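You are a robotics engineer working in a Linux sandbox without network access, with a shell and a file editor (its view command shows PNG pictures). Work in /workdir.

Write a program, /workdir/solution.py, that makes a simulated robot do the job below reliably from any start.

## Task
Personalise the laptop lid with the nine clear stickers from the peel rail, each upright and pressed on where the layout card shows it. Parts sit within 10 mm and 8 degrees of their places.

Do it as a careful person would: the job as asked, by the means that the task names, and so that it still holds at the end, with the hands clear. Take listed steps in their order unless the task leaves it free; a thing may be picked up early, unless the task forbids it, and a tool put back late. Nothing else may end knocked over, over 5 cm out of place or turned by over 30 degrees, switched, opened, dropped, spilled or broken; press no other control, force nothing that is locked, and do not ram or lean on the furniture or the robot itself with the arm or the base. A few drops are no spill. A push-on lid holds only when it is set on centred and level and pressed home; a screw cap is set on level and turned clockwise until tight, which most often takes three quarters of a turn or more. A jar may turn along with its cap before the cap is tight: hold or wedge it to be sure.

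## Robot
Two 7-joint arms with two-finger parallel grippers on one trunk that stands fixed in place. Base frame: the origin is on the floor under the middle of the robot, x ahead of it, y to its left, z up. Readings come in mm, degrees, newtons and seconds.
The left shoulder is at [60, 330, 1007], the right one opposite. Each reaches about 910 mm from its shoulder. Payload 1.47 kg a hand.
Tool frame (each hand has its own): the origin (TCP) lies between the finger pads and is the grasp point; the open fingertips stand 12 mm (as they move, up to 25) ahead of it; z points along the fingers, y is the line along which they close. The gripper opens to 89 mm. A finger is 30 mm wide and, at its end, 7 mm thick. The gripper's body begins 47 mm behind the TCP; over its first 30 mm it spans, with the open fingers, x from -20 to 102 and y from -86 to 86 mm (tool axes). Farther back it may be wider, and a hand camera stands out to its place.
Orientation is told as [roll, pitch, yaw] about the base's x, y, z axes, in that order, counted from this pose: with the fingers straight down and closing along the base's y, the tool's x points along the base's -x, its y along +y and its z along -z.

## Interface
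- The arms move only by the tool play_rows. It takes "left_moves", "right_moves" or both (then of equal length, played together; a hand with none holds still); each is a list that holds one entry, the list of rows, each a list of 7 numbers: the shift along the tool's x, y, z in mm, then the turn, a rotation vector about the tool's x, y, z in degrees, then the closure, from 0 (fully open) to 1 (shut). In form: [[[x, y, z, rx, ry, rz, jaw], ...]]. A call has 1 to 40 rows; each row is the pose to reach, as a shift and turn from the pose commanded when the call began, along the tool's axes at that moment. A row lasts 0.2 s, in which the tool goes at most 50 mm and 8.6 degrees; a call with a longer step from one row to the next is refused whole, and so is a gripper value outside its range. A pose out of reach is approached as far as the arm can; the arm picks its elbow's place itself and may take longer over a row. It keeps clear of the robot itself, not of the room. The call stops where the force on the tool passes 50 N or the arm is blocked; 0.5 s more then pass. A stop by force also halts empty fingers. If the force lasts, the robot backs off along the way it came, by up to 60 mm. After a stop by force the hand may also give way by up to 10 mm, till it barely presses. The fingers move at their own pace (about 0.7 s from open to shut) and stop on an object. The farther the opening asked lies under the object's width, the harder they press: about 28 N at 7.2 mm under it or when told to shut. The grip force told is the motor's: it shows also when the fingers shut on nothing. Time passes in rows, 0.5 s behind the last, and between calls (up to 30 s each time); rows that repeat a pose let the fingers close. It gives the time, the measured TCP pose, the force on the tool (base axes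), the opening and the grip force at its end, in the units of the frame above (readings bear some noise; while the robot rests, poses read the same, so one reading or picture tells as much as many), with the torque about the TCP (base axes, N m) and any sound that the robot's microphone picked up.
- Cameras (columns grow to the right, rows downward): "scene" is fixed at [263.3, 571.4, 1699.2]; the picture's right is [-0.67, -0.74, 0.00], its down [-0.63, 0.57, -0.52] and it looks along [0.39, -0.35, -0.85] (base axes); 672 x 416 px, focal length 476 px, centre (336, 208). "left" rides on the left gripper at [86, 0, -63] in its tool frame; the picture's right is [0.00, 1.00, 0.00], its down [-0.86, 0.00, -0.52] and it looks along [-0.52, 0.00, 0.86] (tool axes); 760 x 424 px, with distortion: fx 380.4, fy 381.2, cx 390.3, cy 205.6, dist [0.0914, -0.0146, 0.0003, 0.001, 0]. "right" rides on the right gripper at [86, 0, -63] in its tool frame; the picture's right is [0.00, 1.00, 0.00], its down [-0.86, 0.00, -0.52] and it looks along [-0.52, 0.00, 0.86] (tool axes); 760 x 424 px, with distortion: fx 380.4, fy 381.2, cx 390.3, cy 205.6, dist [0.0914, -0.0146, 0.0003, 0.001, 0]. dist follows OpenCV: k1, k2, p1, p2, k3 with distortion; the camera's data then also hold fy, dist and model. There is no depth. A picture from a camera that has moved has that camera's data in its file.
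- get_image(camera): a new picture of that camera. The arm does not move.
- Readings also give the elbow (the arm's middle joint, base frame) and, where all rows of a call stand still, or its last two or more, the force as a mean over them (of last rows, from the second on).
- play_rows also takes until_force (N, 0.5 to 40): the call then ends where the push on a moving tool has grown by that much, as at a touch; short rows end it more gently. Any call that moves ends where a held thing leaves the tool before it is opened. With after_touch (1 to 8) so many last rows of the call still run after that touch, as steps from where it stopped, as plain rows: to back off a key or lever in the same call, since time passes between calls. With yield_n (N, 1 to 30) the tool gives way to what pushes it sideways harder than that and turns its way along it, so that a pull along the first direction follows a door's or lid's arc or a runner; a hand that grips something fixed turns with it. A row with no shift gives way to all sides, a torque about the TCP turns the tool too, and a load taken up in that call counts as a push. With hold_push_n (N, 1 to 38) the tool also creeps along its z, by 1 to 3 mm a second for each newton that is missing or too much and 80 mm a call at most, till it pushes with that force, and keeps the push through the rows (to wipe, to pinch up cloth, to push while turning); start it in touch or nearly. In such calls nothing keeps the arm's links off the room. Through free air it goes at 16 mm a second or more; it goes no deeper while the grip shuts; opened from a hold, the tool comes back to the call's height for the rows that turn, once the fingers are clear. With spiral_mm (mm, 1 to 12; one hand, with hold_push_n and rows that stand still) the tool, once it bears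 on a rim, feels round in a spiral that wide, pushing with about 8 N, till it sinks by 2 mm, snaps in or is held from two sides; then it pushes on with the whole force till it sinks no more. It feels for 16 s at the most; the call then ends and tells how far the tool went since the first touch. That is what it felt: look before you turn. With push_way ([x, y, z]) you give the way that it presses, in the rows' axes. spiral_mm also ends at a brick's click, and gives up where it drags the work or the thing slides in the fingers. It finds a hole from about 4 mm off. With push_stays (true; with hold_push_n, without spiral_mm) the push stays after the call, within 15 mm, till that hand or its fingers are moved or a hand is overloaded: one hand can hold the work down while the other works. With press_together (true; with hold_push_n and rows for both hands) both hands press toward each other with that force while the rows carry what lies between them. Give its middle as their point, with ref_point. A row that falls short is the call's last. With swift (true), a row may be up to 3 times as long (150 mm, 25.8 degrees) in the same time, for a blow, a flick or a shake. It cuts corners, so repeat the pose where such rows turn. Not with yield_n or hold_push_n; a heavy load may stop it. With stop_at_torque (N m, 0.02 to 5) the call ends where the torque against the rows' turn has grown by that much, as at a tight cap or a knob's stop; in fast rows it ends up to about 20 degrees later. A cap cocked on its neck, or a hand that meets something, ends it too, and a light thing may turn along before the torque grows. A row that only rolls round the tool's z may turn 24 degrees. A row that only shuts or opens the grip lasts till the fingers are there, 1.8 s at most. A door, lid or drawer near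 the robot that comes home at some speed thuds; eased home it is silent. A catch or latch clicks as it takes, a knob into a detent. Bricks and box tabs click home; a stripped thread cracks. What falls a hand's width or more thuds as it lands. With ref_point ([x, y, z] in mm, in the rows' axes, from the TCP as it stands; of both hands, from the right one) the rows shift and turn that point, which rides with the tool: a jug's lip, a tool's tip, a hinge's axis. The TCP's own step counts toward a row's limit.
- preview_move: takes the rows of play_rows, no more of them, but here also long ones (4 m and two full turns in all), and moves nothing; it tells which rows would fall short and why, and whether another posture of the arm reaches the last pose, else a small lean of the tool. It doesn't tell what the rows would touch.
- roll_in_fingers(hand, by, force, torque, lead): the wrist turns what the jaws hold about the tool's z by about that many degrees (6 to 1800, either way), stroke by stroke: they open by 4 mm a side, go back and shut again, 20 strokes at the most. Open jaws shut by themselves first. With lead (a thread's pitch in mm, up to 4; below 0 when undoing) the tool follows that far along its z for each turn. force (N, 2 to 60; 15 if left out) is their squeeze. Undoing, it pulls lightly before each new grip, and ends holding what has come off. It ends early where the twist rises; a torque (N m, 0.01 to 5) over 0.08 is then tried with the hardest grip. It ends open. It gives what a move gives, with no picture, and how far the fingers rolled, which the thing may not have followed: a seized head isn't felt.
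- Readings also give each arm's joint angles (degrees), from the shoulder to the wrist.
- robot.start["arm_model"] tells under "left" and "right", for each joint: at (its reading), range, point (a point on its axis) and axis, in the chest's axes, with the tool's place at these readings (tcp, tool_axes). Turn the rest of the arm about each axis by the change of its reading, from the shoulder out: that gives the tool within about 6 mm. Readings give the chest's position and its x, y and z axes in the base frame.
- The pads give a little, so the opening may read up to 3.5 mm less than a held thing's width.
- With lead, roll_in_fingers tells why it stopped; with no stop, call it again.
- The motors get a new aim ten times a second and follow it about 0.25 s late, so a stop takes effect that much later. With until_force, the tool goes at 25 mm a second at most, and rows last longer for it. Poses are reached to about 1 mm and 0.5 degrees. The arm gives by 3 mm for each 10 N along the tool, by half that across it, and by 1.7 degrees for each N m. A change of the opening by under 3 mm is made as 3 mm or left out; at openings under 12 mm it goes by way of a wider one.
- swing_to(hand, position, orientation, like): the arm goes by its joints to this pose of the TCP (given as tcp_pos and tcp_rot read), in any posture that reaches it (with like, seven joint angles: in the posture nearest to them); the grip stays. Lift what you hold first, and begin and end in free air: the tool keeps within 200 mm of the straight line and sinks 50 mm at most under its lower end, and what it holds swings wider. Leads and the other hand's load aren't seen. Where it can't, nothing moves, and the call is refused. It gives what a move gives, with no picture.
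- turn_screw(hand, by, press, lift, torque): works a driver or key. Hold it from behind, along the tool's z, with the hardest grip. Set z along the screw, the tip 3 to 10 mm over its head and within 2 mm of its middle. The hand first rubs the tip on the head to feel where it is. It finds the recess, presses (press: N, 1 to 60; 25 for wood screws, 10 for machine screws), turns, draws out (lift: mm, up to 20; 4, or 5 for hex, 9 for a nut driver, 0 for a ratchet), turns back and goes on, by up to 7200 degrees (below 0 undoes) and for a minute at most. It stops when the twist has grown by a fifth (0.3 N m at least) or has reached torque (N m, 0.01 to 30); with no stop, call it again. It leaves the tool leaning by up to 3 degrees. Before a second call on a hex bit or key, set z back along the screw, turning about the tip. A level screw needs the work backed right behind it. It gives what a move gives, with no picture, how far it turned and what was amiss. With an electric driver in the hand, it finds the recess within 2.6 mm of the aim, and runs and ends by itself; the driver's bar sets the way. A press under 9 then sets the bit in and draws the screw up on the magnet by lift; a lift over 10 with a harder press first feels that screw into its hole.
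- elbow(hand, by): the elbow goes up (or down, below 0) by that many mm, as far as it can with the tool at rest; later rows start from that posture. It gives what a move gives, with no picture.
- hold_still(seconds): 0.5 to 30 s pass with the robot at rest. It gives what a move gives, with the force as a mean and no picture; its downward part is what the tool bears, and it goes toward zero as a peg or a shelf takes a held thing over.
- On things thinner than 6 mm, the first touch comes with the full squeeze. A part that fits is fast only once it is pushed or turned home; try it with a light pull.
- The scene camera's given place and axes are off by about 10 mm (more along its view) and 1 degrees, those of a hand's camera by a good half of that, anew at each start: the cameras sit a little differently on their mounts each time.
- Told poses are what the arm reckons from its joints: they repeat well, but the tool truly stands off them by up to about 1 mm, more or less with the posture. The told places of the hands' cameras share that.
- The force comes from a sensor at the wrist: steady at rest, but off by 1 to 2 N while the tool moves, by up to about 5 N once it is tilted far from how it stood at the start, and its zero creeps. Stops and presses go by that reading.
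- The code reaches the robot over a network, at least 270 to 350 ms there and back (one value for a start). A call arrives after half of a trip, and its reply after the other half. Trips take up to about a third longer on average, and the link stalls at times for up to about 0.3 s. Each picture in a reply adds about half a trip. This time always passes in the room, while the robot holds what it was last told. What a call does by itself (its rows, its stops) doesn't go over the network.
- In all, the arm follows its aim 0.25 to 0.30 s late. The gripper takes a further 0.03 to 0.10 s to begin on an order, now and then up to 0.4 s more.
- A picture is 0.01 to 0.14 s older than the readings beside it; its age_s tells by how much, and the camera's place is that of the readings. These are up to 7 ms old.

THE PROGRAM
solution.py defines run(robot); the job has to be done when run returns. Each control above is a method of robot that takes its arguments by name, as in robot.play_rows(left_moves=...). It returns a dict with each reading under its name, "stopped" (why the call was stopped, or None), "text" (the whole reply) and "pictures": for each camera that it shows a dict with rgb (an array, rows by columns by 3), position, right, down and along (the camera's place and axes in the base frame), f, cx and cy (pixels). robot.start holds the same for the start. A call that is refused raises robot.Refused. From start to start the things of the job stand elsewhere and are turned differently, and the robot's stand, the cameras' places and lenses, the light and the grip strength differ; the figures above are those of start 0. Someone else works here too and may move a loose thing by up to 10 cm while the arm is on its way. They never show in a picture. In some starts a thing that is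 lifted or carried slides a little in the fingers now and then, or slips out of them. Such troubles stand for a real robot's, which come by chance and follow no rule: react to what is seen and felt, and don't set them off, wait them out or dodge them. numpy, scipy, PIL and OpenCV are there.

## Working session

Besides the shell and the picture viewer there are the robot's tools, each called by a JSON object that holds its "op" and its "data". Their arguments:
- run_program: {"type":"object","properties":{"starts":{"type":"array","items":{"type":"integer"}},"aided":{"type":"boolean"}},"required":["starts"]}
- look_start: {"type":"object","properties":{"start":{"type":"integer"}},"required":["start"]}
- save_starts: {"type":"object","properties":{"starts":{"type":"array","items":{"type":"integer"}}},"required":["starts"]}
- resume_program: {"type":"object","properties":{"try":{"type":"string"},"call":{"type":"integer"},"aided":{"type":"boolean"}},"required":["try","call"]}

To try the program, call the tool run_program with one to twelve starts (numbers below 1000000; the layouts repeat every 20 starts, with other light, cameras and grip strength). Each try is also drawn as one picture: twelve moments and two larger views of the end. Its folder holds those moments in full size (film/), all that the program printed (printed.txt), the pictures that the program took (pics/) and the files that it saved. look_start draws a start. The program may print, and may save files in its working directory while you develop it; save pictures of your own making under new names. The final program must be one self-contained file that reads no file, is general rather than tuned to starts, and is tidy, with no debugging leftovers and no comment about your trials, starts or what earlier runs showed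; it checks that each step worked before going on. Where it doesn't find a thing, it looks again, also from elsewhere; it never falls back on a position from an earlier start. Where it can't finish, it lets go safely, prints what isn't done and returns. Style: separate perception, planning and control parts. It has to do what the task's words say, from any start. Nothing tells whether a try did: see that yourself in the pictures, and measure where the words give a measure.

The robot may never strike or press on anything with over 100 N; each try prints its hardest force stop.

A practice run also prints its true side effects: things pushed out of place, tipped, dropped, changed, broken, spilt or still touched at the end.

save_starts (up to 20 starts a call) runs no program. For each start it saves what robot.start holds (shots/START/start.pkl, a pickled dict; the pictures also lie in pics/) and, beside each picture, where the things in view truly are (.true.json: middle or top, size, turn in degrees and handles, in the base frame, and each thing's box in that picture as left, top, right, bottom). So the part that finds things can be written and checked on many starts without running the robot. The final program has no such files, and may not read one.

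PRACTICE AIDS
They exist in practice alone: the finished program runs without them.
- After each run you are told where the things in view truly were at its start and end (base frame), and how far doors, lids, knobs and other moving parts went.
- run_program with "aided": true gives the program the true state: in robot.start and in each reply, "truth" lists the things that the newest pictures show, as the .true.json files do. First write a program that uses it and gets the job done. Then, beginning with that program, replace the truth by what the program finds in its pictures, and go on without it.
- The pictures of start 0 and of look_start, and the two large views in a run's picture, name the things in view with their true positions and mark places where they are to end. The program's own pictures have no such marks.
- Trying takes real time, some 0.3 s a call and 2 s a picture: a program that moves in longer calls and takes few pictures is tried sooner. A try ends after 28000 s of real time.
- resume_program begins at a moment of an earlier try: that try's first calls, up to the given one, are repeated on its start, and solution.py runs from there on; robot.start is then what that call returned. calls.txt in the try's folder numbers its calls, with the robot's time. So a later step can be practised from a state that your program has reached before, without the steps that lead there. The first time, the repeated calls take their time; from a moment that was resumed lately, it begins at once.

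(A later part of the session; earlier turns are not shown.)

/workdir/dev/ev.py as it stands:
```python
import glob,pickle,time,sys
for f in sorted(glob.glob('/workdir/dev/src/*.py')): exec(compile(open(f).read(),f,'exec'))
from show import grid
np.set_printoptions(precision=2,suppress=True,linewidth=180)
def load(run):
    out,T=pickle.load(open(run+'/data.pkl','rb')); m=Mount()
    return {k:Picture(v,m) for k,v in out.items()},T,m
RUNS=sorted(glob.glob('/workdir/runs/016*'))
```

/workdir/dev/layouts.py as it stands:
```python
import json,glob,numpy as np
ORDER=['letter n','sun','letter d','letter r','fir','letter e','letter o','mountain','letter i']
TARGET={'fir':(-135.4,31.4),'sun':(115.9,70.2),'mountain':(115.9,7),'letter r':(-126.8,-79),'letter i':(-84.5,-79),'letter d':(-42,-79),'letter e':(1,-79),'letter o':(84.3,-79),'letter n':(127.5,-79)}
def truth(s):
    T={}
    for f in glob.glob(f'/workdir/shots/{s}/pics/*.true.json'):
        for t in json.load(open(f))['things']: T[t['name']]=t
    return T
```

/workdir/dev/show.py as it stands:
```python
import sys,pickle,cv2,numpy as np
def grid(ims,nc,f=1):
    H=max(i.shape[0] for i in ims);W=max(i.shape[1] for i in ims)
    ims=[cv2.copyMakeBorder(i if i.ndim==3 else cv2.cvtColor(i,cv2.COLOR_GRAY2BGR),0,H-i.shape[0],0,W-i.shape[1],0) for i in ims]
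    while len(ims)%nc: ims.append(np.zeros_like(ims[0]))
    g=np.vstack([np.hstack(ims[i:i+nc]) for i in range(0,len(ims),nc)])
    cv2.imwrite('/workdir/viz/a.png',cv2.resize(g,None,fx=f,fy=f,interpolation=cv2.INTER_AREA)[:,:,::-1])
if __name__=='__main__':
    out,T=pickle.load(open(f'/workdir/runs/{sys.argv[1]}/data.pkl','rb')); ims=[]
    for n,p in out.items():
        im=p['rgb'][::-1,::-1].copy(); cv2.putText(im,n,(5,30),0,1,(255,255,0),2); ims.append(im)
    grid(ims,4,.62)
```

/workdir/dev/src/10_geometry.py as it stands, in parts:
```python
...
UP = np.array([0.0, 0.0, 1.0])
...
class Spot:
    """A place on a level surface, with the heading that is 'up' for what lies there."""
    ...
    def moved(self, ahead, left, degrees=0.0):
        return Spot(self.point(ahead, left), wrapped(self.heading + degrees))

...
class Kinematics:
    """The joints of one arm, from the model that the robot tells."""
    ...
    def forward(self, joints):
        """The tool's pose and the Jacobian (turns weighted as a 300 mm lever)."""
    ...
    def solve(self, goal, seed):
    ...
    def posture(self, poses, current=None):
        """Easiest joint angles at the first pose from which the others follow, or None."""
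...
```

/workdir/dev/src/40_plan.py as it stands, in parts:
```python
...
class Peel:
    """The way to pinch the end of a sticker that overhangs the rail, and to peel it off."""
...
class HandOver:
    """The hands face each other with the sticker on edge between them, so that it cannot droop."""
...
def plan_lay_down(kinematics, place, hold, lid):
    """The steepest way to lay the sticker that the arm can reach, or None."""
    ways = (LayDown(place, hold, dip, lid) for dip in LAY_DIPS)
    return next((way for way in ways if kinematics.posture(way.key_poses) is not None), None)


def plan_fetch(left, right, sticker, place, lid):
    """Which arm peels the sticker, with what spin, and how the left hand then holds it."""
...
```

{"op": "run_program", "data": {"starts": [0,1,2,3,5,6,7,8,11,12,13,14], "aided": true}}

```text
start 0: the program crashed; ended at 4 s after 1 calls; force stops 0; side effects: none; picture: runs/019_start0/film.png
truly, at the start (base frame, mm): laptop middle [645.0, 335.0, 753.0], turned 90.0 degrees; clear letter n sticker middle [603.0, 90.0, 810.0], turned -93.0 degrees; clear sun sticker middle [600.0, 41.0, 810.0], turned -93.0 degrees; clear letter d sticker middle [597.0, -9.0, 810.0], turned -93.0 degrees; clear letter r sticker middle [594.0, -59.0, 810.0], turned -93.0 degrees; clear fir sticker middle [591.0, -109.0, 810.0], turned -93.0 degrees; clear letter e sticker middle [588.0, -159.0, 810.0], turned -93.0 degrees; clear letter o sticker middle [585.0, -209.0, 810.0], turned -93.0 degrees; clear mountain sticker middle [582.0, -259.0, 810.0], turned -93.0 degrees; clear letter i sticker middle [579.0, -309.0, 810.0], turned -93.0 degrees; sticker peel rail middle [628.0, -111.0, 775.0], turned -93.0 degrees
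truly, at the end (base frame, mm): laptop middle [645.0, 335.0, 753.0], turned 90.0 degrees; clear letter n sticker middle [603.0, 90.0, 810.0], turned -93.0 degrees; clear sun sticker middle [600.0, 41.0, 810.0], turned -93.0 degrees; clear letter d sticker middle [597.0, -9.0, 810.0], turned -93.0 degrees; clear letter r sticker middle [594.0, -59.0, 810.0], turned -93.0 degrees; clear fir sticker middle [591.0, -109.0, 810.0], turned -93.0 degrees; clear letter e sticker middle [588.0, -159.0, 810.0], turned -93.0 degrees; clear letter o sticker middle [585.0, -209.0, 810.0], turned -93.0 degrees; clear mountain sticker middle [582.0, -259.0, 810.0], turned -93.0 degrees; clear letter i sticker middle [579.0, -309.0, 810.0], turned -93.0 degrees
Traceback (most recent call last):
  File "solution.py", line 1004, in run
    r=tr('sticker peel rail'); F,w,sh=SETS[int(r['centre'][1])]
  File "solution.py", line 1002, in tr
    T.update({t['name']:t for t in rd['truth']}); return T[k]
                                                         ~^^^
KeyError: 'sticker peel rail'

start 1: the program crashed; ended at 3 s after 1 calls; force stops 0; side effects: none; picture: runs/019_start1/film.png
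truly, at the start (base frame, mm): laptop middle [695.0, 285.0, 753.0], turned 90.0 degrees; clear letter n sticker middle [657.0, 21.0, 810.0], turned -90.0 degrees; clear sun sticker middle [657.0, -29.0, 810.0], turned -90.0 degrees; clear letter d sticker middle [656.0, -79.0, 810.0], turned -90.0 degrees; clear letter r sticker middle [656.0, -129.0, 810.0], turned -90.0 degrees; clear fir sticker middle [656.0, -179.0, 810.0], turned -90.0 degrees; clear letter e sticker middle [656.0, -229.0, 810.0], turned -90.0 degrees; clear letter o sticker middle [655.0, -279.0, 810.0], turned -90.0 degrees; clear mountain sticker middle [655.0, -329.0, 810.0], turned -90.0 degrees; clear letter i sticker middle [655.0, -379.0, 810.0], turned -90.0 degrees; laptop lid middle [696.0, 285.0, 772.0], turned to -0.0 degrees (shut 0.0, open 100.0); motorbike sticker middle [716.0, 307.0, 778.0], turned -81.0 degrees; sticker peel rail middle [693.0, -179.0, 775.0], turned -90.0 degrees
truly, at the end (base frame, mm): laptop middle [695.0, 285.0, 753.0], turned 90.0 degrees; clear letter n sticker middle [657.0, 21.0, 810.0], turned -90.0 degrees; clear sun sticker middle [657.0, -29.0, 810.0], turned -90.0 degrees; clear letter d sticker middle [656.0, -79.0, 810.0], turned -90.0 degrees; clear letter r sticker middle [656.0, -129.0, 810.0], turned -90.0 degrees; clear fir sticker middle [656.0, -179.0, 810.0], turned -90.0 degrees; clear letter e sticker middle [656.0, -229.0, 810.0], turned -90.0 degrees; clear letter o sticker middle [655.0, -279.0, 810.0], turned -90.0 degrees; clear mountain sticker middle [655.0, -329.0, 810.0], turned -90.0 degrees; laptop lid middle [696.0, 285.0, 772.0], turned to -0.0 degrees (shut 0.0, open 100.0); motorbike sticker middle [716.0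, 307.0, 778.0], turned -81.0 degrees
truly, parts that move: laptop lid turns from 0 (shut) to 100 (open) degrees: -0 at the start, -0 to -0 on the way, -0 at the end
Traceback (most recent call last):
  File "solution.py", line 1004, in run
    r=tr('sticker peel rail'); F,w,sh=SETS[int(r['centre'][1])]
  File "solution.py", line 1002, in tr
    T.update({t['name']:t for t in rd['truth']}); return T[k]
                                                         ~^^^
KeyError: 'sticker peel rail'

start 2: the program ran to its end; ended at 176 s after 73 calls; force stops 1, the hardest at 50 N; side effects: none; picture: runs/019_start2/film.png
truly, at the start (base frame, mm): laptop middle [645.0, 235.0, 753.0], turned 90.0 degrees; clear letter n sticker middle [591.0, -5.0, 810.0], turned -95.0 degrees; clear sun sticker middle [587.0, -54.0, 810.0], turned -95.0 degrees; clear letter d sticker middle [582.0, -104.0, 810.0], turned -95.0 degrees; clear letter r sticker middle [578.0, -154.0, 810.0], turned -95.0 degrees; clear fir sticker middle [573.0, -204.0, 810.0], turned -95.0 degrees; clear letter e sticker middle [569.0, -254.0, 810.0], turned -95.0 degrees; clear letter o sticker middle [564.0, -303.0, 810.0], turned -95.0 degrees; clear mountain sticker middle [560.0, -353.0, 810.0], turned -95.0 degrees; clear letter i sticker middle [556.0, -403.0, 810.0], turned -95.0 degrees; laptop lid middle [646.0, 235.0, 772.0], turned to -0.0 degrees (shut 0.0, open 100.0); motorbike sticker middle [666.0, 257.0, 778.0], turned -81.0 degrees; sticker peel rail middle [611.0, -207.0, 775.0], turned -95.0 degrees; printer power button middle [826.0, -64.0, 913.0], slid to -0.0 (shut 0.0, open 2.0); printer copy button middle [844.0, -86.0, 913.0], slid to -0.0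 (shut 0.0, open 2.0)
truly, at the end (base frame, mm): laptop middle [645.0, 235.0, 753.0], turned 90.0 degrees; clear letter n sticker middle [571.0, 104.0, 778.0], turned -90.0 degrees; clear sun sticker middle [569.0, 156.0, 778.0], turned -90.0 degrees; clear letter d sticker middle [572.0, 206.0, 778.0], turned -90.0 degrees; clear letter r sticker middle [570.0, 255.0, 778.0], turned -90.0 degrees; clear fir sticker middle [549.0, 304.0, 778.0], turned -90.0 degrees; clear letter o sticker middle [564.0, -303.0, 810.0], turned -95.0 degrees; clear mountain sticker middle [560.0, -353.0, 810.0], turned -95.0 degrees; clear letter i sticker middle [556.0, -403.0, 810.0], turned -95.0 degrees; motorbike sticker middle [665.0, 257.0, 778.0], turned -81.0 degrees; laptop lid middle [646.0, 235.0, 772.0], turned to -0.0 degrees (shut 0.0, open 100.0); layout card middle [890.0, 340.0, 829.0], turned -90.0 degrees; backing paper scrap middle [861.0, 157.0, 740.0], its own corners [[813.0, 149.0, 740.0], [833.0, 127.0, 740.0], [866.0, 121.0, 740.0], [877.0, 199.0, 740.0]], 100% lying open; printer tray extension middle [894.0, 94.0, 766.0], slid to 0.0 (shut 0.0, open 82.0); printer paper flap middle [890.0, 76.0, 763.0], turned to 90.0 degrees (shut 0.0, open 90.0)
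truly, parts that move: laptop lid turns from 0 (shut) to 100 (open) degrees: -0 at the start, -0 to -0 on the way, -0 at the end; printer power button slides from 0 (shut) to 2 (open) mm: -0 at the start, -0 to -0 on the way, -0 at the end; printer copy button slides from 0 (shut) to 2 (open) mm: -0 at the start, -0 to -0 on the way, -0 at the end; printer scan button slides from 0 (shut) to 2 (open) mm: -0 at the start, -0 to -0 on the way, -0 at the end; printer paper flap turns from 0 (shut) to 90 (open) degrees: 90 at the start, 90 to 90 on the way, 90 at the end; printer test button slides from 0 (shut) to 2 (open) mm: -0 at the start, -0 to -0 on the way, -0 at the end; printer tray extension slides from 0 (shut) to 82 (open) mm: 0 at the start, 0 to 0 on the way, 0 at the end

start 3: the program crashed; ended at 4 s after 1 calls; force stops 0; side effects: none; picture: runs/019_start3/film.png
truly, at the start (base frame, mm): laptop middle [695.0, 335.0, 753.0], turned 90.0 degrees; clear letter n sticker middle [637.0, 38.0, 810.0], turned -100.0 degrees; clear sun sticker middle [628.0, -11.0, 810.0], turned -100.0 degrees; clear letter d sticker middle [619.0, -61.0, 810.0], turned -100.0 degrees; clear letter r sticker middle [610.0, -110.0, 810.0], turned -100.0 degrees; clear fir sticker middle [601.0, -159.0, 810.0], turned -100.0 degrees; clear letter e sticker middle [592.0, -208.0, 810.0], turned -100.0 degrees; clear letter o sticker middle [584.0, -257.0, 810.0], turned -100.0 degrees; clear mountain sticker middle [575.0, -307.0, 810.0], turned -100.0 degrees; clear letter i sticker middle [566.0, -356.0, 810.0], turned -100.0 degrees; sticker peel rail middle [638.0, -166.0, 775.0], turned -100.0 degrees; laptop lid middle [696.0, 335.0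, 772.0], turned to -0.0 degrees (shut 0.0, open 100.0); motorbike sticker middle [716.0, 357.0, 778.0], turned -81.0 degrees
truly, at the end (base frame, mm): laptop middle [695.0, 335.0, 753.0], turned 90.0 degrees; clear letter n sticker middle [637.0, 38.0, 810.0], turned -100.0 degrees; clear sun sticker middle [628.0, -11.0, 810.0], turned -100.0 degrees; clear letter d sticker middle [619.0, -61.0, 810.0], turned -100.0 degrees; clear letter r sticker middle [610.0, -110.0, 810.0], turned -100.0 degrees; clear fir sticker middle [601.0, -159.0, 810.0], turned -100.0 degrees; clear letter e sticker middle [592.0, -208.0, 810.0], turned -100.0 degrees; clear letter o sticker middle [584.0, -257.0, 810.0], turned -100.0 degrees; clear mountain sticker middle [575.0, -307.0, 810.0], turned -100.0 degrees; laptop lid middle [696.0, 335.0, 772.0], turned to -0.0 degrees (shut 0.0, open 100.0); motorbike sticker middle [716.0, 357.0, 778.0], turned -81.0 degrees
truly, parts that move: laptop lid turns from 0 (shut) to 100 (open) degrees: -0 at the start, -0 to -0 on the way, -0 at the end
Traceback (most recent call last):
  File "solution.py", line 1004, in run
    r=tr('sticker peel rail'); F,w,sh=SETS[int(r['centre'][1])]
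  File "solution.py", line 1002, in tr
    T.update({t['name']:t for t in rd['truth']}); return T[k]
                                                         ~^^^
KeyError: 'sticker peel rail'

start 5: the program crashed; ended at 4 s after 1 calls; force stops 0; side effects: none; picture: runs/019_start5/film.png
truly, at the start (base frame, mm): laptop middle [645.0, 335.0, 753.0], turned 90.0 degrees; clear letter n sticker middle [616.0, 93.0, 810.0], turned -105.0 degrees; clear sun sticker middle [603.0, 45.0, 810.0], turned -105.0 degrees; clear letter d sticker middle [590.0, -4.0, 810.0], turned -105.0 degrees; clear letter r sticker middle [578.0, -52.0, 810.0], turned -105.0 degrees; clear fir sticker middle [565.0, -100.0, 810.0], turned -105.0 degrees; clear letter e sticker middle [552.0, -149.0, 810.0], turned -105.0 degrees; clear letter o sticker middle [539.0, -197.0, 810.0], turned -105.0 degrees; clear mountain sticker middle [526.0, -245.0, 810.0], turned -105.0 degrees; clear letter i sticker middle [513.0, -293.0, 810.0], turned -105.0 degrees; sticker peel rail middle [601.0, -110.0, 775.0], turned -105.0 degrees; laptop lid middle [646.0, 335.0, 772.0], turned to -0.0 degrees (shut 0.0, open 100.0); motorbike sticker middle [666.0, 357.0, 778.0], turned -81.0 degrees
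truly, at the end (base frame, mm): laptop middle [645.0, 335.0, 753.0], turned 90.0 degrees; clear letter n sticker middle [616.0, 93.0, 810.0], turned -105.0 degrees; clear sun sticker middle [603.0, 45.0, 810.0], turned -105.0 degrees; clear letter d sticker middle [590.0, -4.0, 810.0], turned -105.0 degrees; clear letter r sticker middle [578.0, -52.0, 810.0], turned -105.0 degrees; clear fir sticker middle [565.0, -100.0, 810.0], turned -105.0 degrees; laptop lid middle [646.0, 335.0, 772.0], turned to -0.0 degrees (shut 0.0, open 100.0); motorbike sticker middle [666.0, 357.0, 778.0], turned -81.0 degrees
truly, parts that move: laptop lid turns from 0 (shut) to 100 (open) degrees: -0 at the start, -0 to -0 on the way, -0 at the end
Traceback (most recent call last):
  File "solution.py", line 1004, in run
    r=tr('sticker peel rail'); F,w,sh=SETS[int(r['centre'][1])]
  File "solution.py", line 1002, in tr
    T.update({t['name']:t for t in rd['truth']}); return T[k]
                                                         ~^^^
KeyError: 'sticker peel rail'

start 6: the program crashed; ended at 3 s after 1 calls; force stops 0; side effects: none; picture: runs/019_start6/film.png
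truly, at the start (base frame, mm): laptop middle [695.0, 285.0, 753.0], turned 90.0 degrees; clear letter n sticker middle [561.0, 6.0, 810.0], turned -81.0 degrees; clear sun sticker middle [569.0, -43.0, 810.0], turned -81.0 degrees; clear letter d sticker middle [577.0, -93.0, 810.0], turned -81.0 degrees; clear letter r sticker middle [586.0, -142.0, 810.0], turned -81.0 degrees; clear fir sticker middle [594.0, -191.0, 810.0], turned -81.0 degrees; clear letter e sticker middle [602.0, -241.0, 810.0], turned -81.0 degrees; clear letter o sticker middle [610.0, -290.0, 810.0], turned -81.0 degrees; clear mountain sticker middle [618.0, -339.0, 810.0], turned -81.0 degrees; clear letter i sticker middle [627.0, -389.0, 810.0], turned -81.0 degrees; sticker peel rail middle [631.0, -185.0, 775.0], turned -81.0 degrees; laptop lid middle [696.0, 285.0, 772.0], turned to -0.0 degrees (shut 0.0, open 100.0); motorbike sticker middle [716.0, 307.0, 778.0], turned -81.0 degrees
truly, at the end (base frame, mm): laptop middle [695.0, 285.0, 753.0], turned 90.0 degrees; clear letter n sticker middle [561.0, 6.0, 810.0], turned -81.0 degrees; clear sun sticker middle [569.0, -43.0, 810.0], turned -81.0 degrees; clear letter d sticker middle [577.0, -93.0, 810.0], turned -81.0 degrees; clear letter r sticker middle [586.0, -142.0, 810.0], turned -81.0 degrees; clear fir sticker middle [594.0, -191.0, 810.0], turned -81.0 degrees; clear letter e sticker middle [602.0, -241.0, 810.0], turned -81.0 degrees; clear letter o sticker middle [610.0, -290.0, 810.0], turned -81.0 degrees; clear mountain sticker middle [618.0, -339.0, 810.0], turned -81.0 degrees; clear letter i sticker middle [627.0, -389.0, 810.0], turned -81.0 degrees; laptop lid middle [696.0, 285.0, 772.0], turned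 to -0.0 degrees (shut 0.0, open 100.0); motorbike sticker middle [716.0, 307.0, 778.0], turned -81.0 degrees
truly, parts that move: laptop lid turns from 0 (shut) to 100 (open) degrees: -0 at the start, -0 to -0 on the way, -0 at the end
Traceback (most recent call last):
  File "solution.py", line 1004, in run
    r=tr('sticker peel rail'); F,w,sh=SETS[int(r['centre'][1])]
  File "solution.py", line 1002, in tr
    T.update({t['name']:t for t in rd['truth']}); return T[k]
                                                         ~^^^
KeyError: 'sticker peel rail'

start 7: the program crashed; ended at 4 s after 1 calls; force stops 0; side effects: none; picture: runs/019_start7/film.png
truly, at the start (base frame, mm): laptop middle [695.0, 335.0, 753.0], turned 90.0 degrees; clear letter n sticker middle [599.0, 70.0, 810.0], turned -89.0 degrees; clear sun sticker middle [599.0, 20.0, 810.0], turned -89.0 degrees; clear letter d sticker middle [600.0, -30.0, 810.0], turned -89.0 degrees; clear letter r sticker middle [601.0, -80.0, 810.0], turned -89.0 degrees; clear fir sticker middle [601.0, -130.0, 810.0], turned -89.0 degrees; clear letter e sticker middle [602.0, -180.0, 810.0], turned -89.0 degrees; clear letter o sticker middle [603.0, -230.0, 810.0], turned -89.0 degrees; clear mountain sticker middle [604.0, -280.0, 810.0], turned -89.0 degrees; clear letter i sticker middle [604.0, -330.0, 810.0], turned -89.0 degrees; sticker peel rail middle [639.0, -130.0, 775.0], turned -89.0 degrees; laptop lid middle [696.0, 335.0, 772.0], turned to -0.0 degrees (shut 0.0, open 100.0); motorbike sticker middle [716.0, 357.0, 778.0], turned -81.0 degrees
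truly, at the end (base frame, mm): laptop middle [695.0, 335.0, 753.0], turned 90.0 degrees; clear letter n sticker middle [599.0, 70.0, 810.0], turned -89.0 degrees; clear sun sticker middle [599.0, 20.0, 810.0], turned -89.0 degrees; clear letter d sticker middle [600.0, -30.0, 810.0], turned -89.0 degrees; clear letter r sticker middle [601.0, -80.0, 810.0], turned -89.0 degrees; clear fir sticker middle [601.0, -130.0, 810.0], turned -89.0 degrees; clear letter e sticker middle [602.0, -180.0, 810.0], turned -89.0 degrees; clear letter o sticker middle [603.0, -230.0, 810.0], turned -89.0 degrees; clear mountain sticker middle [604.0, -280.0, 810.0], turned -89.0 degrees; laptop lid middle [696.0, 335.0, 772.0], turned to -0.0 degrees (shut 0.0, open 100.0); motorbike sticker middle [716.0, 357.0, 778.0], turned -81.0 degrees
truly, parts that move: laptop lid turns from 0 (shut) to 100 (open) degrees: -0 at the start, -0 to -0 on the way, -0 at the end
Traceback (most recent call last):
  File "solution.py", line 1004, in run
    r=tr('sticker peel rail'); F,w,sh=SETS[int(r['centre'][1])]
  File "solution.py", line 1002, in tr
    T.update({t['name']:t for t in rd['truth']}); return T[k]
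                                                         ~^^^
KeyError: 'sticker peel rail'

start 8: the program crashed; ended at 18 s after 7 calls; force stops 0; side effects: cut n is still touched; picture: runs/019_start8/film.png
truly, at the start (base frame, mm): laptop middle [645.0, 335.0, 753.0], turned 90.0 degrees; clear letter n sticker middle [483.0, 64.0, 810.0], turned -90.0 degrees; clear sun sticker middle [483.0, 14.0, 810.0], turned -90.0 degrees; clear letter d sticker middle [483.0, -36.0, 810.0], turned -90.0 degrees; clear letter r sticker middle [483.0, -86.0, 810.0], turned -90.0 degrees; clear fir sticker middle [482.0, -136.0, 810.0], turned -90.0 degrees; clear letter e sticker middle [482.0, -186.0, 810.0], turned -90.0 degrees; clear letter o sticker middle [482.0, -236.0, 810.0], turned -90.0 degrees; clear mountain sticker middle [482.0, -286.0, 810.0], turned -90.0 degrees; clear letter i sticker middle [482.0, -336.0, 810.0], turned -90.0 degrees; sticker peel rail middle [520.0, -136.0, 775.0], turned -90.0 degrees; laptop lid middle [646.0, 335.0, 772.0], turned to -0.0 degrees (shut 0.0, open 100.0); motorbike sticker middle [666.0, 357.0, 778.0], turned -81.0 degrees
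truly, at the end (base frame, mm): laptop middle [645.0, 335.0, 753.0], turned 90.0 degrees; clear letter n sticker middle [529.0, 129.0, 906.0], turned -90.0 degrees; clear sun sticker middle [483.0, 14.0, 810.0], turned -90.0 degrees; clear letter d sticker middle [483.0, -36.0, 810.0], turned -90.0 degrees; clear letter r sticker middle [483.0, -86.0, 810.0], turned -90.0 degrees; clear fir sticker middle [482.0, -136.0, 810.0], turned -90.0 degrees; clear letter e sticker middle [482.0, -186.0, 810.0], turned -90.0 degrees; clear letter o sticker middle [482.0, -236.0, 810.0], turned -90.0 degrees; clear mountain sticker middle [482.0, -286.0, 810.0], turned -90.0 degrees; laptop lid middle [646.0, 335.0, 772.0], turned to -0.0 degrees (shut 0.0, open 100.0); sticker peel rail middle [520.0, -136.0, 775.0], turned -90.0 degrees; motorbike sticker middle [666.0, 357.0, 778.0], turned -81.0 degrees; printer power button middle [826.0, 36.0, 913.0], slid to -0.0 (shut 0.0, open 2.0); printer copy button middle [844.0, 14.0, 913.0], slid to -0.0 (shut 0.0, open 2.0); printer scan button middle [861.0, -8.0, 913.0], slid to -0.0 (shut 0.0, open 2.0); printer test button middle [878.0, -30.0, 913.0], slid to -0.0 (shut 0.0, open 2.0)
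truly, parts that move: laptop lid turns from 0 (shut) to 100 (open) degrees: -0 at the start, -0 to -0 on the way, -0 at the end; printer power button slides from 0 (shut) to 2 (open) mm: -0 at the start, -0 to -0 on the way, -0 at the end; printer copy button slides from 0 (shut) to 2 (open) mm: -0 at the start, -0 to -0 on the way, -0 at the end; printer scan button slides from 0 (shut) to 2 (open) mm: -0 at the start, -0 to -0 on the way, -0 at the end; printer test button slides from 0 (shut) to 2 (open) mm: -0 at the start, -0 to -0 on the way, -0 at the end
## set 25 16 -8
REFUSED it found no way there; nothing moved
Traceback (most recent call last):
  File "solution.py", line 1016, in run
    L.travel([lay.hover.shifted(40*UP)]+lay.key_poses[1:]); L.move([lay.hover]+lay.roll)
    ~~~~~~~~^^^^^^^^^^^^^^^^^^^^^^^^^^^^^^^^^^^^^^^^^^^^^^
  File "solution.py", line 811, in travel
    self.move([goal])
    ~~~~~~~~~^^^^^^^^
  File "solution.py", line 790, in move
    raise Trouble(f"the {self.side} hand did not reach its pose ({self.readings['stopped']})")
<run_path>.Trouble: the left hand did not reach its pose (None)

start 11: the program ran to its end; ended at 175 s after 73 calls; force stops 1, the hardest at 50 N; side effects: none; picture: runs/019_start11/film.png
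truly, at the start (base frame, mm): laptop middle [645.0, 335.0, 753.0], turned 90.0 degrees; clear letter n sticker middle [519.0, 51.0, 810.0], turned -85.0 degrees; clear sun sticker middle [523.0, 1.0, 810.0], turned -85.0 degrees; clear letter d sticker middle [527.0, -49.0, 810.0], turned -85.0 degrees; clear letter r sticker middle [531.0, -99.0, 810.0], turned -85.0 degrees; clear fir sticker middle [535.0, -149.0, 810.0], turned -85.0 degrees; clear letter e sticker middle [539.0, -199.0, 810.0], turned -85.0 degrees; clear letter o sticker middle [543.0, -248.0, 810.0], turned -85.0 degrees; clear mountain sticker middle [548.0, -298.0, 810.0], turned -85.0 degrees; clear letter i sticker middle [552.0, -348.0, 810.0], turned -85.0 degrees; sticker peel rail middle [573.0, -146.0, 775.0], turned -85.0 degrees; laptop lid middle [646.0, 335.0, 772.0], turned to -0.0 degrees (shut 0.0, open 100.0); motorbike sticker middle [666.0, 358.0, 778.0], turned -81.0 degrees; backing of the hello sticker middle [772.0, -160.0, 740.0], turned -77.0 degrees; clear hello sticker middle [774.0, -169.0, 740.0], turned -77.0 degrees
truly, at the end (base frame, mm): laptop middle [645.0, 335.0, 753.0], turned 90.0 degrees; clear letter n sticker middle [571.0, 206.0, 778.0], turned -90.0 degrees; clear sun sticker middle [571.0, 256.0, 778.0], turned -90.0 degrees; clear letter d sticker middle [571.0, 305.0, 778.0], turned -90.0 degrees; clear letter r sticker middle [565.0, 354.0, 778.0], turned -90.0 degrees; clear fir sticker middle [551.0, 405.0, 778.0], turned -91.0 degrees; clear letter e sticker middle [554.0, 454.0, 778.0], turned -90.0 degrees; motorbike sticker middle [665.0, 358.0, 778.0], turned -81.0 degrees; laptop lid middle [646.0, 335.0, 772.0], turned to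 -0.0 degrees (shut 0.0, open 100.0); layout card middle [890.0, 440.0, 829.0], turned -90.0 degrees; backing paper scrap middle [861.0, 257.0, 740.0], its own corners [[813.0, 250.0, 740.0], [833.0, 227.0, 740.0], [866.0, 221.0, 740.0], [877.0, 299.0, 740.0]], 100% lying open; printer tray extension middle [894.0, 194.0, 766.0], slid to 0.0 (shut 0.0, open 82.0); printer paper flap middle [890.0, 176.0, 763.0], turned to 90.0 degrees (shut 0.0, open 90.0)
truly, parts that move: laptop lid turns from 0 (shut) to 100 (open) degrees: -0 at the start, -0 to -0 on the way, -0 at the end; printer paper flap turns from 0 (shut) to 90 (open) degrees: 90 at the start, 90 to 90 on the way, 90 at the end; printer tray extension slides from 0 (shut) to 82 (open) mm: 0 at the start, 0 to 0 on the way, 0 at the end

start 12: the program ran to its end; ended at 177 s after 74 calls; force stops 0; side effects: none; picture: runs/019_start12/film.png
truly, at the start (base frame, mm): laptop middle [645.0, 285.0, 753.0], turned 90.0 degrees; clear letter n sticker middle [620.0, 54.0, 810.0], turned -102.0 degrees; clear sun sticker middle [610.0, 5.0, 810.0], turned -102.0 degrees; clear letter d sticker middle [600.0, -44.0, 810.0], turned -102.0 degrees; clear letter r sticker middle [590.0, -93.0, 810.0], turned -102.0 degrees; clear fir sticker middle [580.0, -142.0, 810.0], turned -102.0 degrees; clear letter e sticker middle [570.0, -191.0, 810.0], turned -102.0 degrees; clear letter o sticker middle [560.0, -240.0, 810.0], turned -102.0 degrees; clear mountain sticker middle [550.0, -289.0, 810.0], turned -102.0 degrees; clear letter i sticker middle [540.0, -338.0, 810.0], turned -102.0 degrees; sticker peel rail middle [616.0, -150.0, 775.0], turned -102.0 degrees; laptop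 lid middle [646.0, 285.0, 772.0], turned to -0.0 degrees (shut 0.0, open 100.0); motorbike sticker middle [666.0, 307.0, 778.0], turned -81.0 degrees
truly, at the end (base frame, mm): laptop middle [645.0, 285.0, 753.0], turned 90.0 degrees; clear letter n sticker middle [570.0, 155.0, 778.0], turned -90.0 degrees; clear sun sticker middle [571.0, 205.0, 778.0], turned -90.0 degrees; clear letter d sticker middle [572.0, 256.0, 778.0], turned -90.0 degrees; clear letter r sticker middle [566.0, 305.0, 778.0], turned -90.0 degrees; clear fir sticker middle [574.0, 355.0, 778.0], turned -90.0 degrees; clear letter e sticker middle [582.0, 405.0, 778.0], turned -90.0 degrees; motorbike sticker middle [666.0, 307.0, 778.0], turned -81.0 degrees; laptop lid middle [646.0, 285.0, 772.0], turned to -0.0 degrees (shut 0.0, open 100.0); layout card middle [890.0, 390.0, 829.0], turned -90.0 degrees; backing paper scrap middle [861.0, 207.0, 740.0], its own corners [[813.0, 199.0, 740.0], [833.0, 177.0, 740.0], [866.0, 171.0, 740.0], [877.0, 249.0, 740.0]], 100% lying open; printer tray extension middle [894.0, 144.0, 766.0], slid to 0.0 (shut 0.0, open 82.0); printer paper flap middle [890.0, 126.0, 763.0], turned to 90.0 degrees (shut 0.0, open 90.0)
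truly, parts that move: laptop lid turns from 0 (shut) to 100 (open) degrees: -0 at the start, -0 to -0 on the way, -0 at the end; printer copy button slides from 0 (shut) to 2 (open) mm: -0 at the start, -0 to -0 on the way, -0 at the end; printer test button slides from 0 (shut) to 2 (open) mm: -0 at the start, -0 to -0 on the way, -0 at the end; printer paper flap turns from 0 (shut) to 90 (open) degrees: 90 at the start, 90 to 90 on the way, 90 at the end; printer stop button slides from 0 (shut) to 2 (open) mm: -0 at the start, -0 to -0 on the way, -0 at the end; printer tray extension slides from 0 (shut) to 82 (open) mm: 0 at the start, 0 to 0 on the way, 0 at the end

start 13: the program crashed; ended at 4 s after 1 calls; force stops 0; side effects: none; picture: runs/019_start13/film.png
truly, at the start (base frame, mm): laptop middle [695.0, 335.0, 753.0], turned 90.0 degrees; clear letter n sticker middle [585.0, 35.0, 810.0], turned -89.0 degrees; clear sun sticker middle [586.0, -15.0, 810.0], turned -89.0 degrees; clear letter d sticker middle [586.0, -65.0, 810.0], turned -89.0 degrees; clear letter r sticker middle [587.0, -114.0, 810.0], turned -89.0 degrees; clear fir sticker middle [587.0, -164.0, 810.0], turned -89.0 degrees; clear letter e sticker middle [588.0, -214.0, 810.0], turned -89.0 degrees; clear letter o sticker middle [588.0, -264.0, 810.0], turned -89.0 degrees; clear mountain sticker middle [589.0, -314.0, 810.0], turned -89.0 degrees; clear letter i sticker middle [589.0, -364.0, 810.0], turned -89.0 degrees; sticker peel rail middle [625.0, -164.0, 775.0], turned -89.0 degrees
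truly, at the end (base frame, mm): laptop middle [695.0, 335.0, 753.0], turned 90.0 degrees; clear letter n sticker middle [585.0, 35.0, 810.0], turned -89.0 degrees; clear sun sticker middle [586.0, -15.0, 810.0], turned -89.0 degrees; clear letter d sticker middle [586.0, -65.0, 810.0], turned -89.0 degrees; clear letter r sticker middle [587.0, -114.0, 810.0], turned -89.0 degrees; clear fir sticker middle [587.0, -164.0, 810.0], turned -89.0 degrees; clear letter e sticker middle [588.0, -214.0, 810.0], turned -89.0 degrees; clear letter o sticker middle [588.0, -264.0, 810.0], turned -89.0 degrees; clear mountain sticker middle [589.0, -314.0, 810.0], turned -89.0 degrees
Traceback (most recent call last):
  File "solution.py", line 1004, in run
    r=tr('sticker peel rail'); F,w,sh=SETS[int(r['centre'][1])]
  File "solution.py", line 1002, in tr
    T.update({t['name']:t for t in rd['truth']}); return T[k]
                                                         ~^^^
KeyError: 'sticker peel rail'

start 14: the program crashed; ended at 4 s after 1 calls; force stops 0; side effects: none; picture: runs/019_start14/film.png
truly, at the start (base frame, mm): laptop middle [695.0, 285.0, 753.0], turned 90.0 degrees; clear letter n sticker middle [576.0, 11.0, 810.0], turned -78.0 degrees; clear sun sticker middle [586.0, -38.0, 810.0], turned -78.0 degrees; clear letter d sticker middle [596.0, -87.0, 810.0], turned -78.0 degrees; clear letter r sticker middle [606.0, -136.0, 810.0], turned -78.0 degrees; clear fir sticker middle [616.0, -185.0, 810.0], turned -78.0 degrees; clear letter e sticker middle [626.0, -234.0, 810.0], turned -78.0 degrees; clear letter o sticker middle [636.0, -283.0, 810.0], turned -78.0 degrees; clear mountain sticker middle [646.0,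 -332.0, 810.0], turned -78.0 degrees; clear letter i sticker middle [656.0, -381.0, 810.0], turned -78.0 degrees; sticker peel rail middle [653.0, -177.0, 775.0], turned -78.0 degrees; laptop lid middle [696.0, 285.0, 772.0], turned to -0.0 degrees (shut 0.0, open 100.0); motorbike sticker middle [716.0, 307.0, 778.0], turned -81.0 degrees
truly, at the end (base frame, mm): laptop middle [695.0, 285.0, 753.0], turned 90.0 degrees; clear letter n sticker middle [576.0, 11.0, 810.0], turned -78.0 degrees; clear sun sticker middle [586.0, -38.0, 810.0], turned -78.0 degrees; clear letter d sticker middle [596.0, -87.0, 810.0], turned -78.0 degrees; clear letter r sticker middle [606.0, -136.0, 810.0], turned -78.0 degrees; clear fir sticker middle [616.0, -185.0, 810.0], turned -78.0 degrees; clear letter e sticker middle [626.0, -234.0, 810.0], turned -78.0 degrees; clear letter o sticker middle [636.0, -283.0, 810.0], turned -78.0 degrees; clear mountain sticker middle [646.0, -332.0, 810.0], turned -78.0 degrees; laptop lid middle [696.0, 285.0, 772.0], turned to -0.0 degrees (shut 0.0, open 100.0); motorbike sticker middle [716.0, 307.0, 778.0], turned -81.0 degrees
truly, parts that move: laptop lid turns from 0 (shut) to 100 (open) degrees: -0 at the start, -0 to -0 on the way, -0 at the end
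Traceback (most recent call last):
  File "solution.py", line 1004, in run
    r=tr('sticker peel rail'); F,w,sh=SETS[int(r['centre'][1])]
  File "solution.py", line 1002, in tr
    T.update({t['name']:t for t in rd['truth']}); return T[k]
                                                         ~^^^
KeyError: 'sticker peel rail'
```

```bash
cd /workdir/runs; for s in 2 11 12; do grep -v '^$' 019_start$s/printed.txt | cut -c1-200; done; grep -i -n "stop\|force" 019_start2/calls.txt 019_start11/calls.txt | head
```

```text
## set 18 16 0
## (14, 90) (10,0,0) top17 tip3.7 F17 | (7,0,0) top16 tip1.2 F16 | (1,0,0) top0 tip1.2 F13 | (1,0,0) top0 tip5.4 F-0 
## (16, 90) (7,1,0) top17 tip0.9 F18 | (6,1,0) top17 tip0.6 F18 | (-1,1,0) top0 tip1.3 F11 | (-1,1,0) top0 tip6.4 F0 
## (12, 90) (10,1,0) top17 tip5.4 F17 | (8,1,0) top16 tip1.0 F18 | (2,1,0) top0 tip1.1 F11 | (2,1,0) top0 tip6.4 F0 
## (14, 80) (7,0,0) top17 tip2.9 F16 | (4,0,0) top15 tip-0.1 F20 | (4,0,0) top15 tip1.0 F2 | (0,0,0) top0 tip14.6 F0 
## (16, 80) (7,0,0) top17 tip3.0 F17 | (5,0,0) top15 tip-0.2 F18 | (-6,0,0) top9 tip0.1 F16 | (-21,-1,0) top0 tip2.2 F0 
## (12, 80) (8,1,0) top17 tip5.2 F16 | (7,0,-1) top14 tip3.4 F2 | (5,0,-1) top3 tip-0.2 F10 | (5,0,-1) top3 tip6.9 F0 
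## set 12 16 8
## (14, 90) (10,1,0) top17 tip4.0 F10 | (8,1,0) top17 tip0.9 F1 | (2,1,0) top0 tip0.3 F13 | (2,1,0) top0 tip4.8 F0 
## (16, 90) (9,1,0) top17 tip1.4 F11 | (9,1,0) top17 tip0.5 F14 | (6,1,0) top15 tip0.8 F1 | (1,1,0) top0 tip15.7 F-0 
## (12, 90) (10,0,0) top17 tip5.3 F11 | (9,0,0) top17 tip0.4 F11 | (1,0,0) top0 tip0.7 F12 | (1,0,0) top0 tip6.6 F-0 
## (14, 80) (9,0,0) top17 tip2.8 F11 | (7,0,0) top16 tip2.3 F12 | (-4,-1,0) top8 tip-0.4 F13 | (-5,-1,0) top0 tip2.8 F0 
## (16, 80) (8,1,0) top17 tip1.8 F11 | (7,1,0) top17 tip2.3 F13 | (-5,1,0) top8 tip-0.5 F15 | (-19,0,-1) top0 tip1.9 F0 
## (12, 80) (10,-1,0) top17 tip5.4 F12 | (8,-1,0) top16 tip2.3 F12 | (-4,0,0) top9 tip-0.7 F15 | (-16,-1,0) top0 tip0.6 F0 
## set 6 16 8
REFUSED it found no way there; nothing moved
## (14, 90) (9,0,0) top17 tip3.5 F6 | (9,0,0) top17 tip1.0 F5 | (0,0,0) top0 tip1.0 F6 | (0,0,0) top0 tip12.0 F-0 
## (16, 90) (10,1,0) top17 tip1.2 F7 | (9,1,0) top17 tip0.8 F6 | (1,1,0) top0 tip1.3 F5 | (1,1,0) top0 tip11.5 F0 
## (12, 90) (10,1,0) top17 tip5.9 F8 | (10,1,0) top17 tip1.0 F6 | (2,1,0) top0 tip1.0 F6 | (2,1,0) top0 tip10.7 F0 
## (14, 80) (7,0,0) top17 tip4.0 F6 | (7,0,0) top17 tip2.8 F5 | (-4,0,0) top0 tip-0.7 F6 | (-4,0,0) top0 tip9.2 F-0 
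## (16, 80) (8,0,0) top17 tip2.2 F7 | (11,0,1) top16 tip2.7 F5 | (4,0,0) top0 tip-0.6 F6 | (4,0,0) top0 tip9.5 F-0 
## (12, 80) (8,0,0) top17 tip5.7 F5 | (14,0,0) top12 tip2.7 F6 | (12,0,0) top0 tip-0.9 F7 | (12,0,0) top0 tip8.9 F-0 
```

```bash
cd /workdir/dev; cat > t10.py <<'E'
from ev import *
from layouts import *
np.set_printoptions(precision=0)
st=pickle.load(open('/workdir/shots/0/start.pkl','rb')); L=Kinematics(st,'left'); R=Kinematics(st,'right')
def path(K,a,b):
    P=np.array([K.forward(a+(b-a)*s)[0].position for s in np.linspace(0,1,21)]); d=P[-1]-P[0]
    t=np.clip((P-P[0])@d/(d@d+1e-9),0,1)
    return int(np.linalg.norm(P-P[0]-t[:,None]*d,axis=1).max()),int(min(P[0,2],P[-1,2])-P[:,2].min())
def layout(s):
    T=truth(s)
    rail=Spot(np.array(T['sticker peel rail']['centre'])*[1,1,0]+810*UP,T['sticker peel rail']['yaw']+90)
    lap=Spot(np.array(T['laptop']['centre'])*[1,1,0]+777.5*UP,T['laptop']['yaw']-90)
    return rail,lap,lap.moved(20.5,22)
if __name__=='__main__':
  for s in (8,12,9,16):
    rail,lap,lid=layout(s); q=np.array(st['left_joint angles']); print('layout',s)
    for i,k in list(enumerate(ORDER))[::-1][::2]:
        place=lap.moved(TARGET[k][1],-TARGET[k][0]); sp=rail.moved(-38,200-50*i)
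        side,spin,hold=plan_fetch(L,R,sp,place,lid); w=plan_lay_down(L,place,hold,lid)
        if side=='left': kp=Peel(sp,spin).key_poses
        else: h=HandOver(); kp=[h.take_back,h.take]
        a=L.posture(kp,q); o=path(L,q,a); a2=L.solve(kp[-1],a); b=L.posture(w.key_poses,a2); q=b
        print(' ',k[-4:],side,spin,a,o,'->',b,path(L,a2,b))
E
python t10.py
```

```text
layout 8
  er i left 90 [ 76.  53.  -0.  61. -66.  67.  15.] (112, 0) -> [ -0.  27.   0.  82.  -0.  71. -90.] (105, 6)
  er o left 90 [ 67.  32.   7.  94. -76.  62.  28.] (72, 4) -> [ -0.  27.   0.  82.  -0.  71. -90.] (71, 6)
  fir left 90 [ 62.  16.   7. 117. -81.  57.  35.] (51, 0) -> [ -7.  27.   9.  81.  -4.  72. -88.] (53, 0)
  er d left 90 [ 59.   1.   4. 136. -87.  50.  39.] (41, 0) -> [ -0.  27.   0.  82.  -0.  71. -90.] (37, 0)
  er n left 90 [ 48. -14.   4. 153. -95.  43.  41.] (33, 0) -> [ -0.  27.   0.  82.  -0.  71. -90.] (33, 0)
layout 12
  er i left 90 [ 64.  46.   5.  74. -79.  50.  15.] (120, 0) -> [  4.  27.  -0.  81.   0.  72. -86.] (93, 0)
  er o left 90 [ 57.  31.   5.  98. -88.  43.  25.] (72, 0) -> [  4.  27.  -0.  81.   0.  72. -86.] (74, 0)
  fir left 90 [ 49.  19.   4. 114. -99.  36.  33.] (62, 0) -> [ -3.  28.   9.  81.  -4.  72. -83.] (67, 0)
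  er d left 90 [  38.   10.    4.  126. -113.   28.   41.] (63, 0) -> [  4.  27.  -0.  81.   0.  72. -86.] (67, 0)
  er n left 90 [  37.   15.    8.  141.   45.  -43. -111.] (103, 13) -> [  4.  27.  -0.  81.   0.  72. -86.] (90, 10)
layout 9
  er i right 90 [   9.   -0.  -16.  142.   84.   95. -142.] (101, 3) -> [ 12.  10.  -6. 106.   1.  64.  96.] (67, 30)
  er o left 90 [ 65.  40.   4.  83. -80.  51.  20.] (87, 0) -> [  7.  10.  -1. 106.   0.  64.  97.] (91, 0)
  fir left 90 [ 57.  25.   5. 105. -89.  44.  29.] (66, 0) -> [ 12.  10.  -6. 106.   1.  64.  96.] (70, 0)
  er d left 90 [  48.   13.    5.  122. -100.   37.   36.] (55, 0) -> [  7.  10.  -1. 106.   0.  64.  97.] (61, 0)
  er n left 90 [  35.    4.    7.  133. -114.   30.   43.] (53, 0) -> [  0.  10.   6. 106.  -1.  64.  98.] (62, 0)
layout 16
  er i right 90 [   9.   -0.  -16.  142.   84.   95. -142.] (101, 3) -> [  9.  42.  -1.  58.   0.  80. -82.] (46, 17)
  er o left 90 [ 63.  57.  -0.  57. -69.  51.   6.] (74, 0) -> [  9.  42.  -1.  58.   0.  80. -82.] (76, 0)
  fir left 90 [ 52.  38.   6.  87. -84.  45.  20.] (57, 0) -> [  9.  42.  -1.  58.   0.  80. -82.] (59, 0)
  er d left 90 [ 45.  25.   4. 106. -94.  37.  29.] (52, 0) -> [  9.  42.  -1.  58.   0.  80. -82.] (55, 0)
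  er n left 90 [  36.   15.    3.  119. -107.   30.   37.] (52, 0) -> [  9.  42.  -1.  58.   0.  80. -82.] (58, 0)
```

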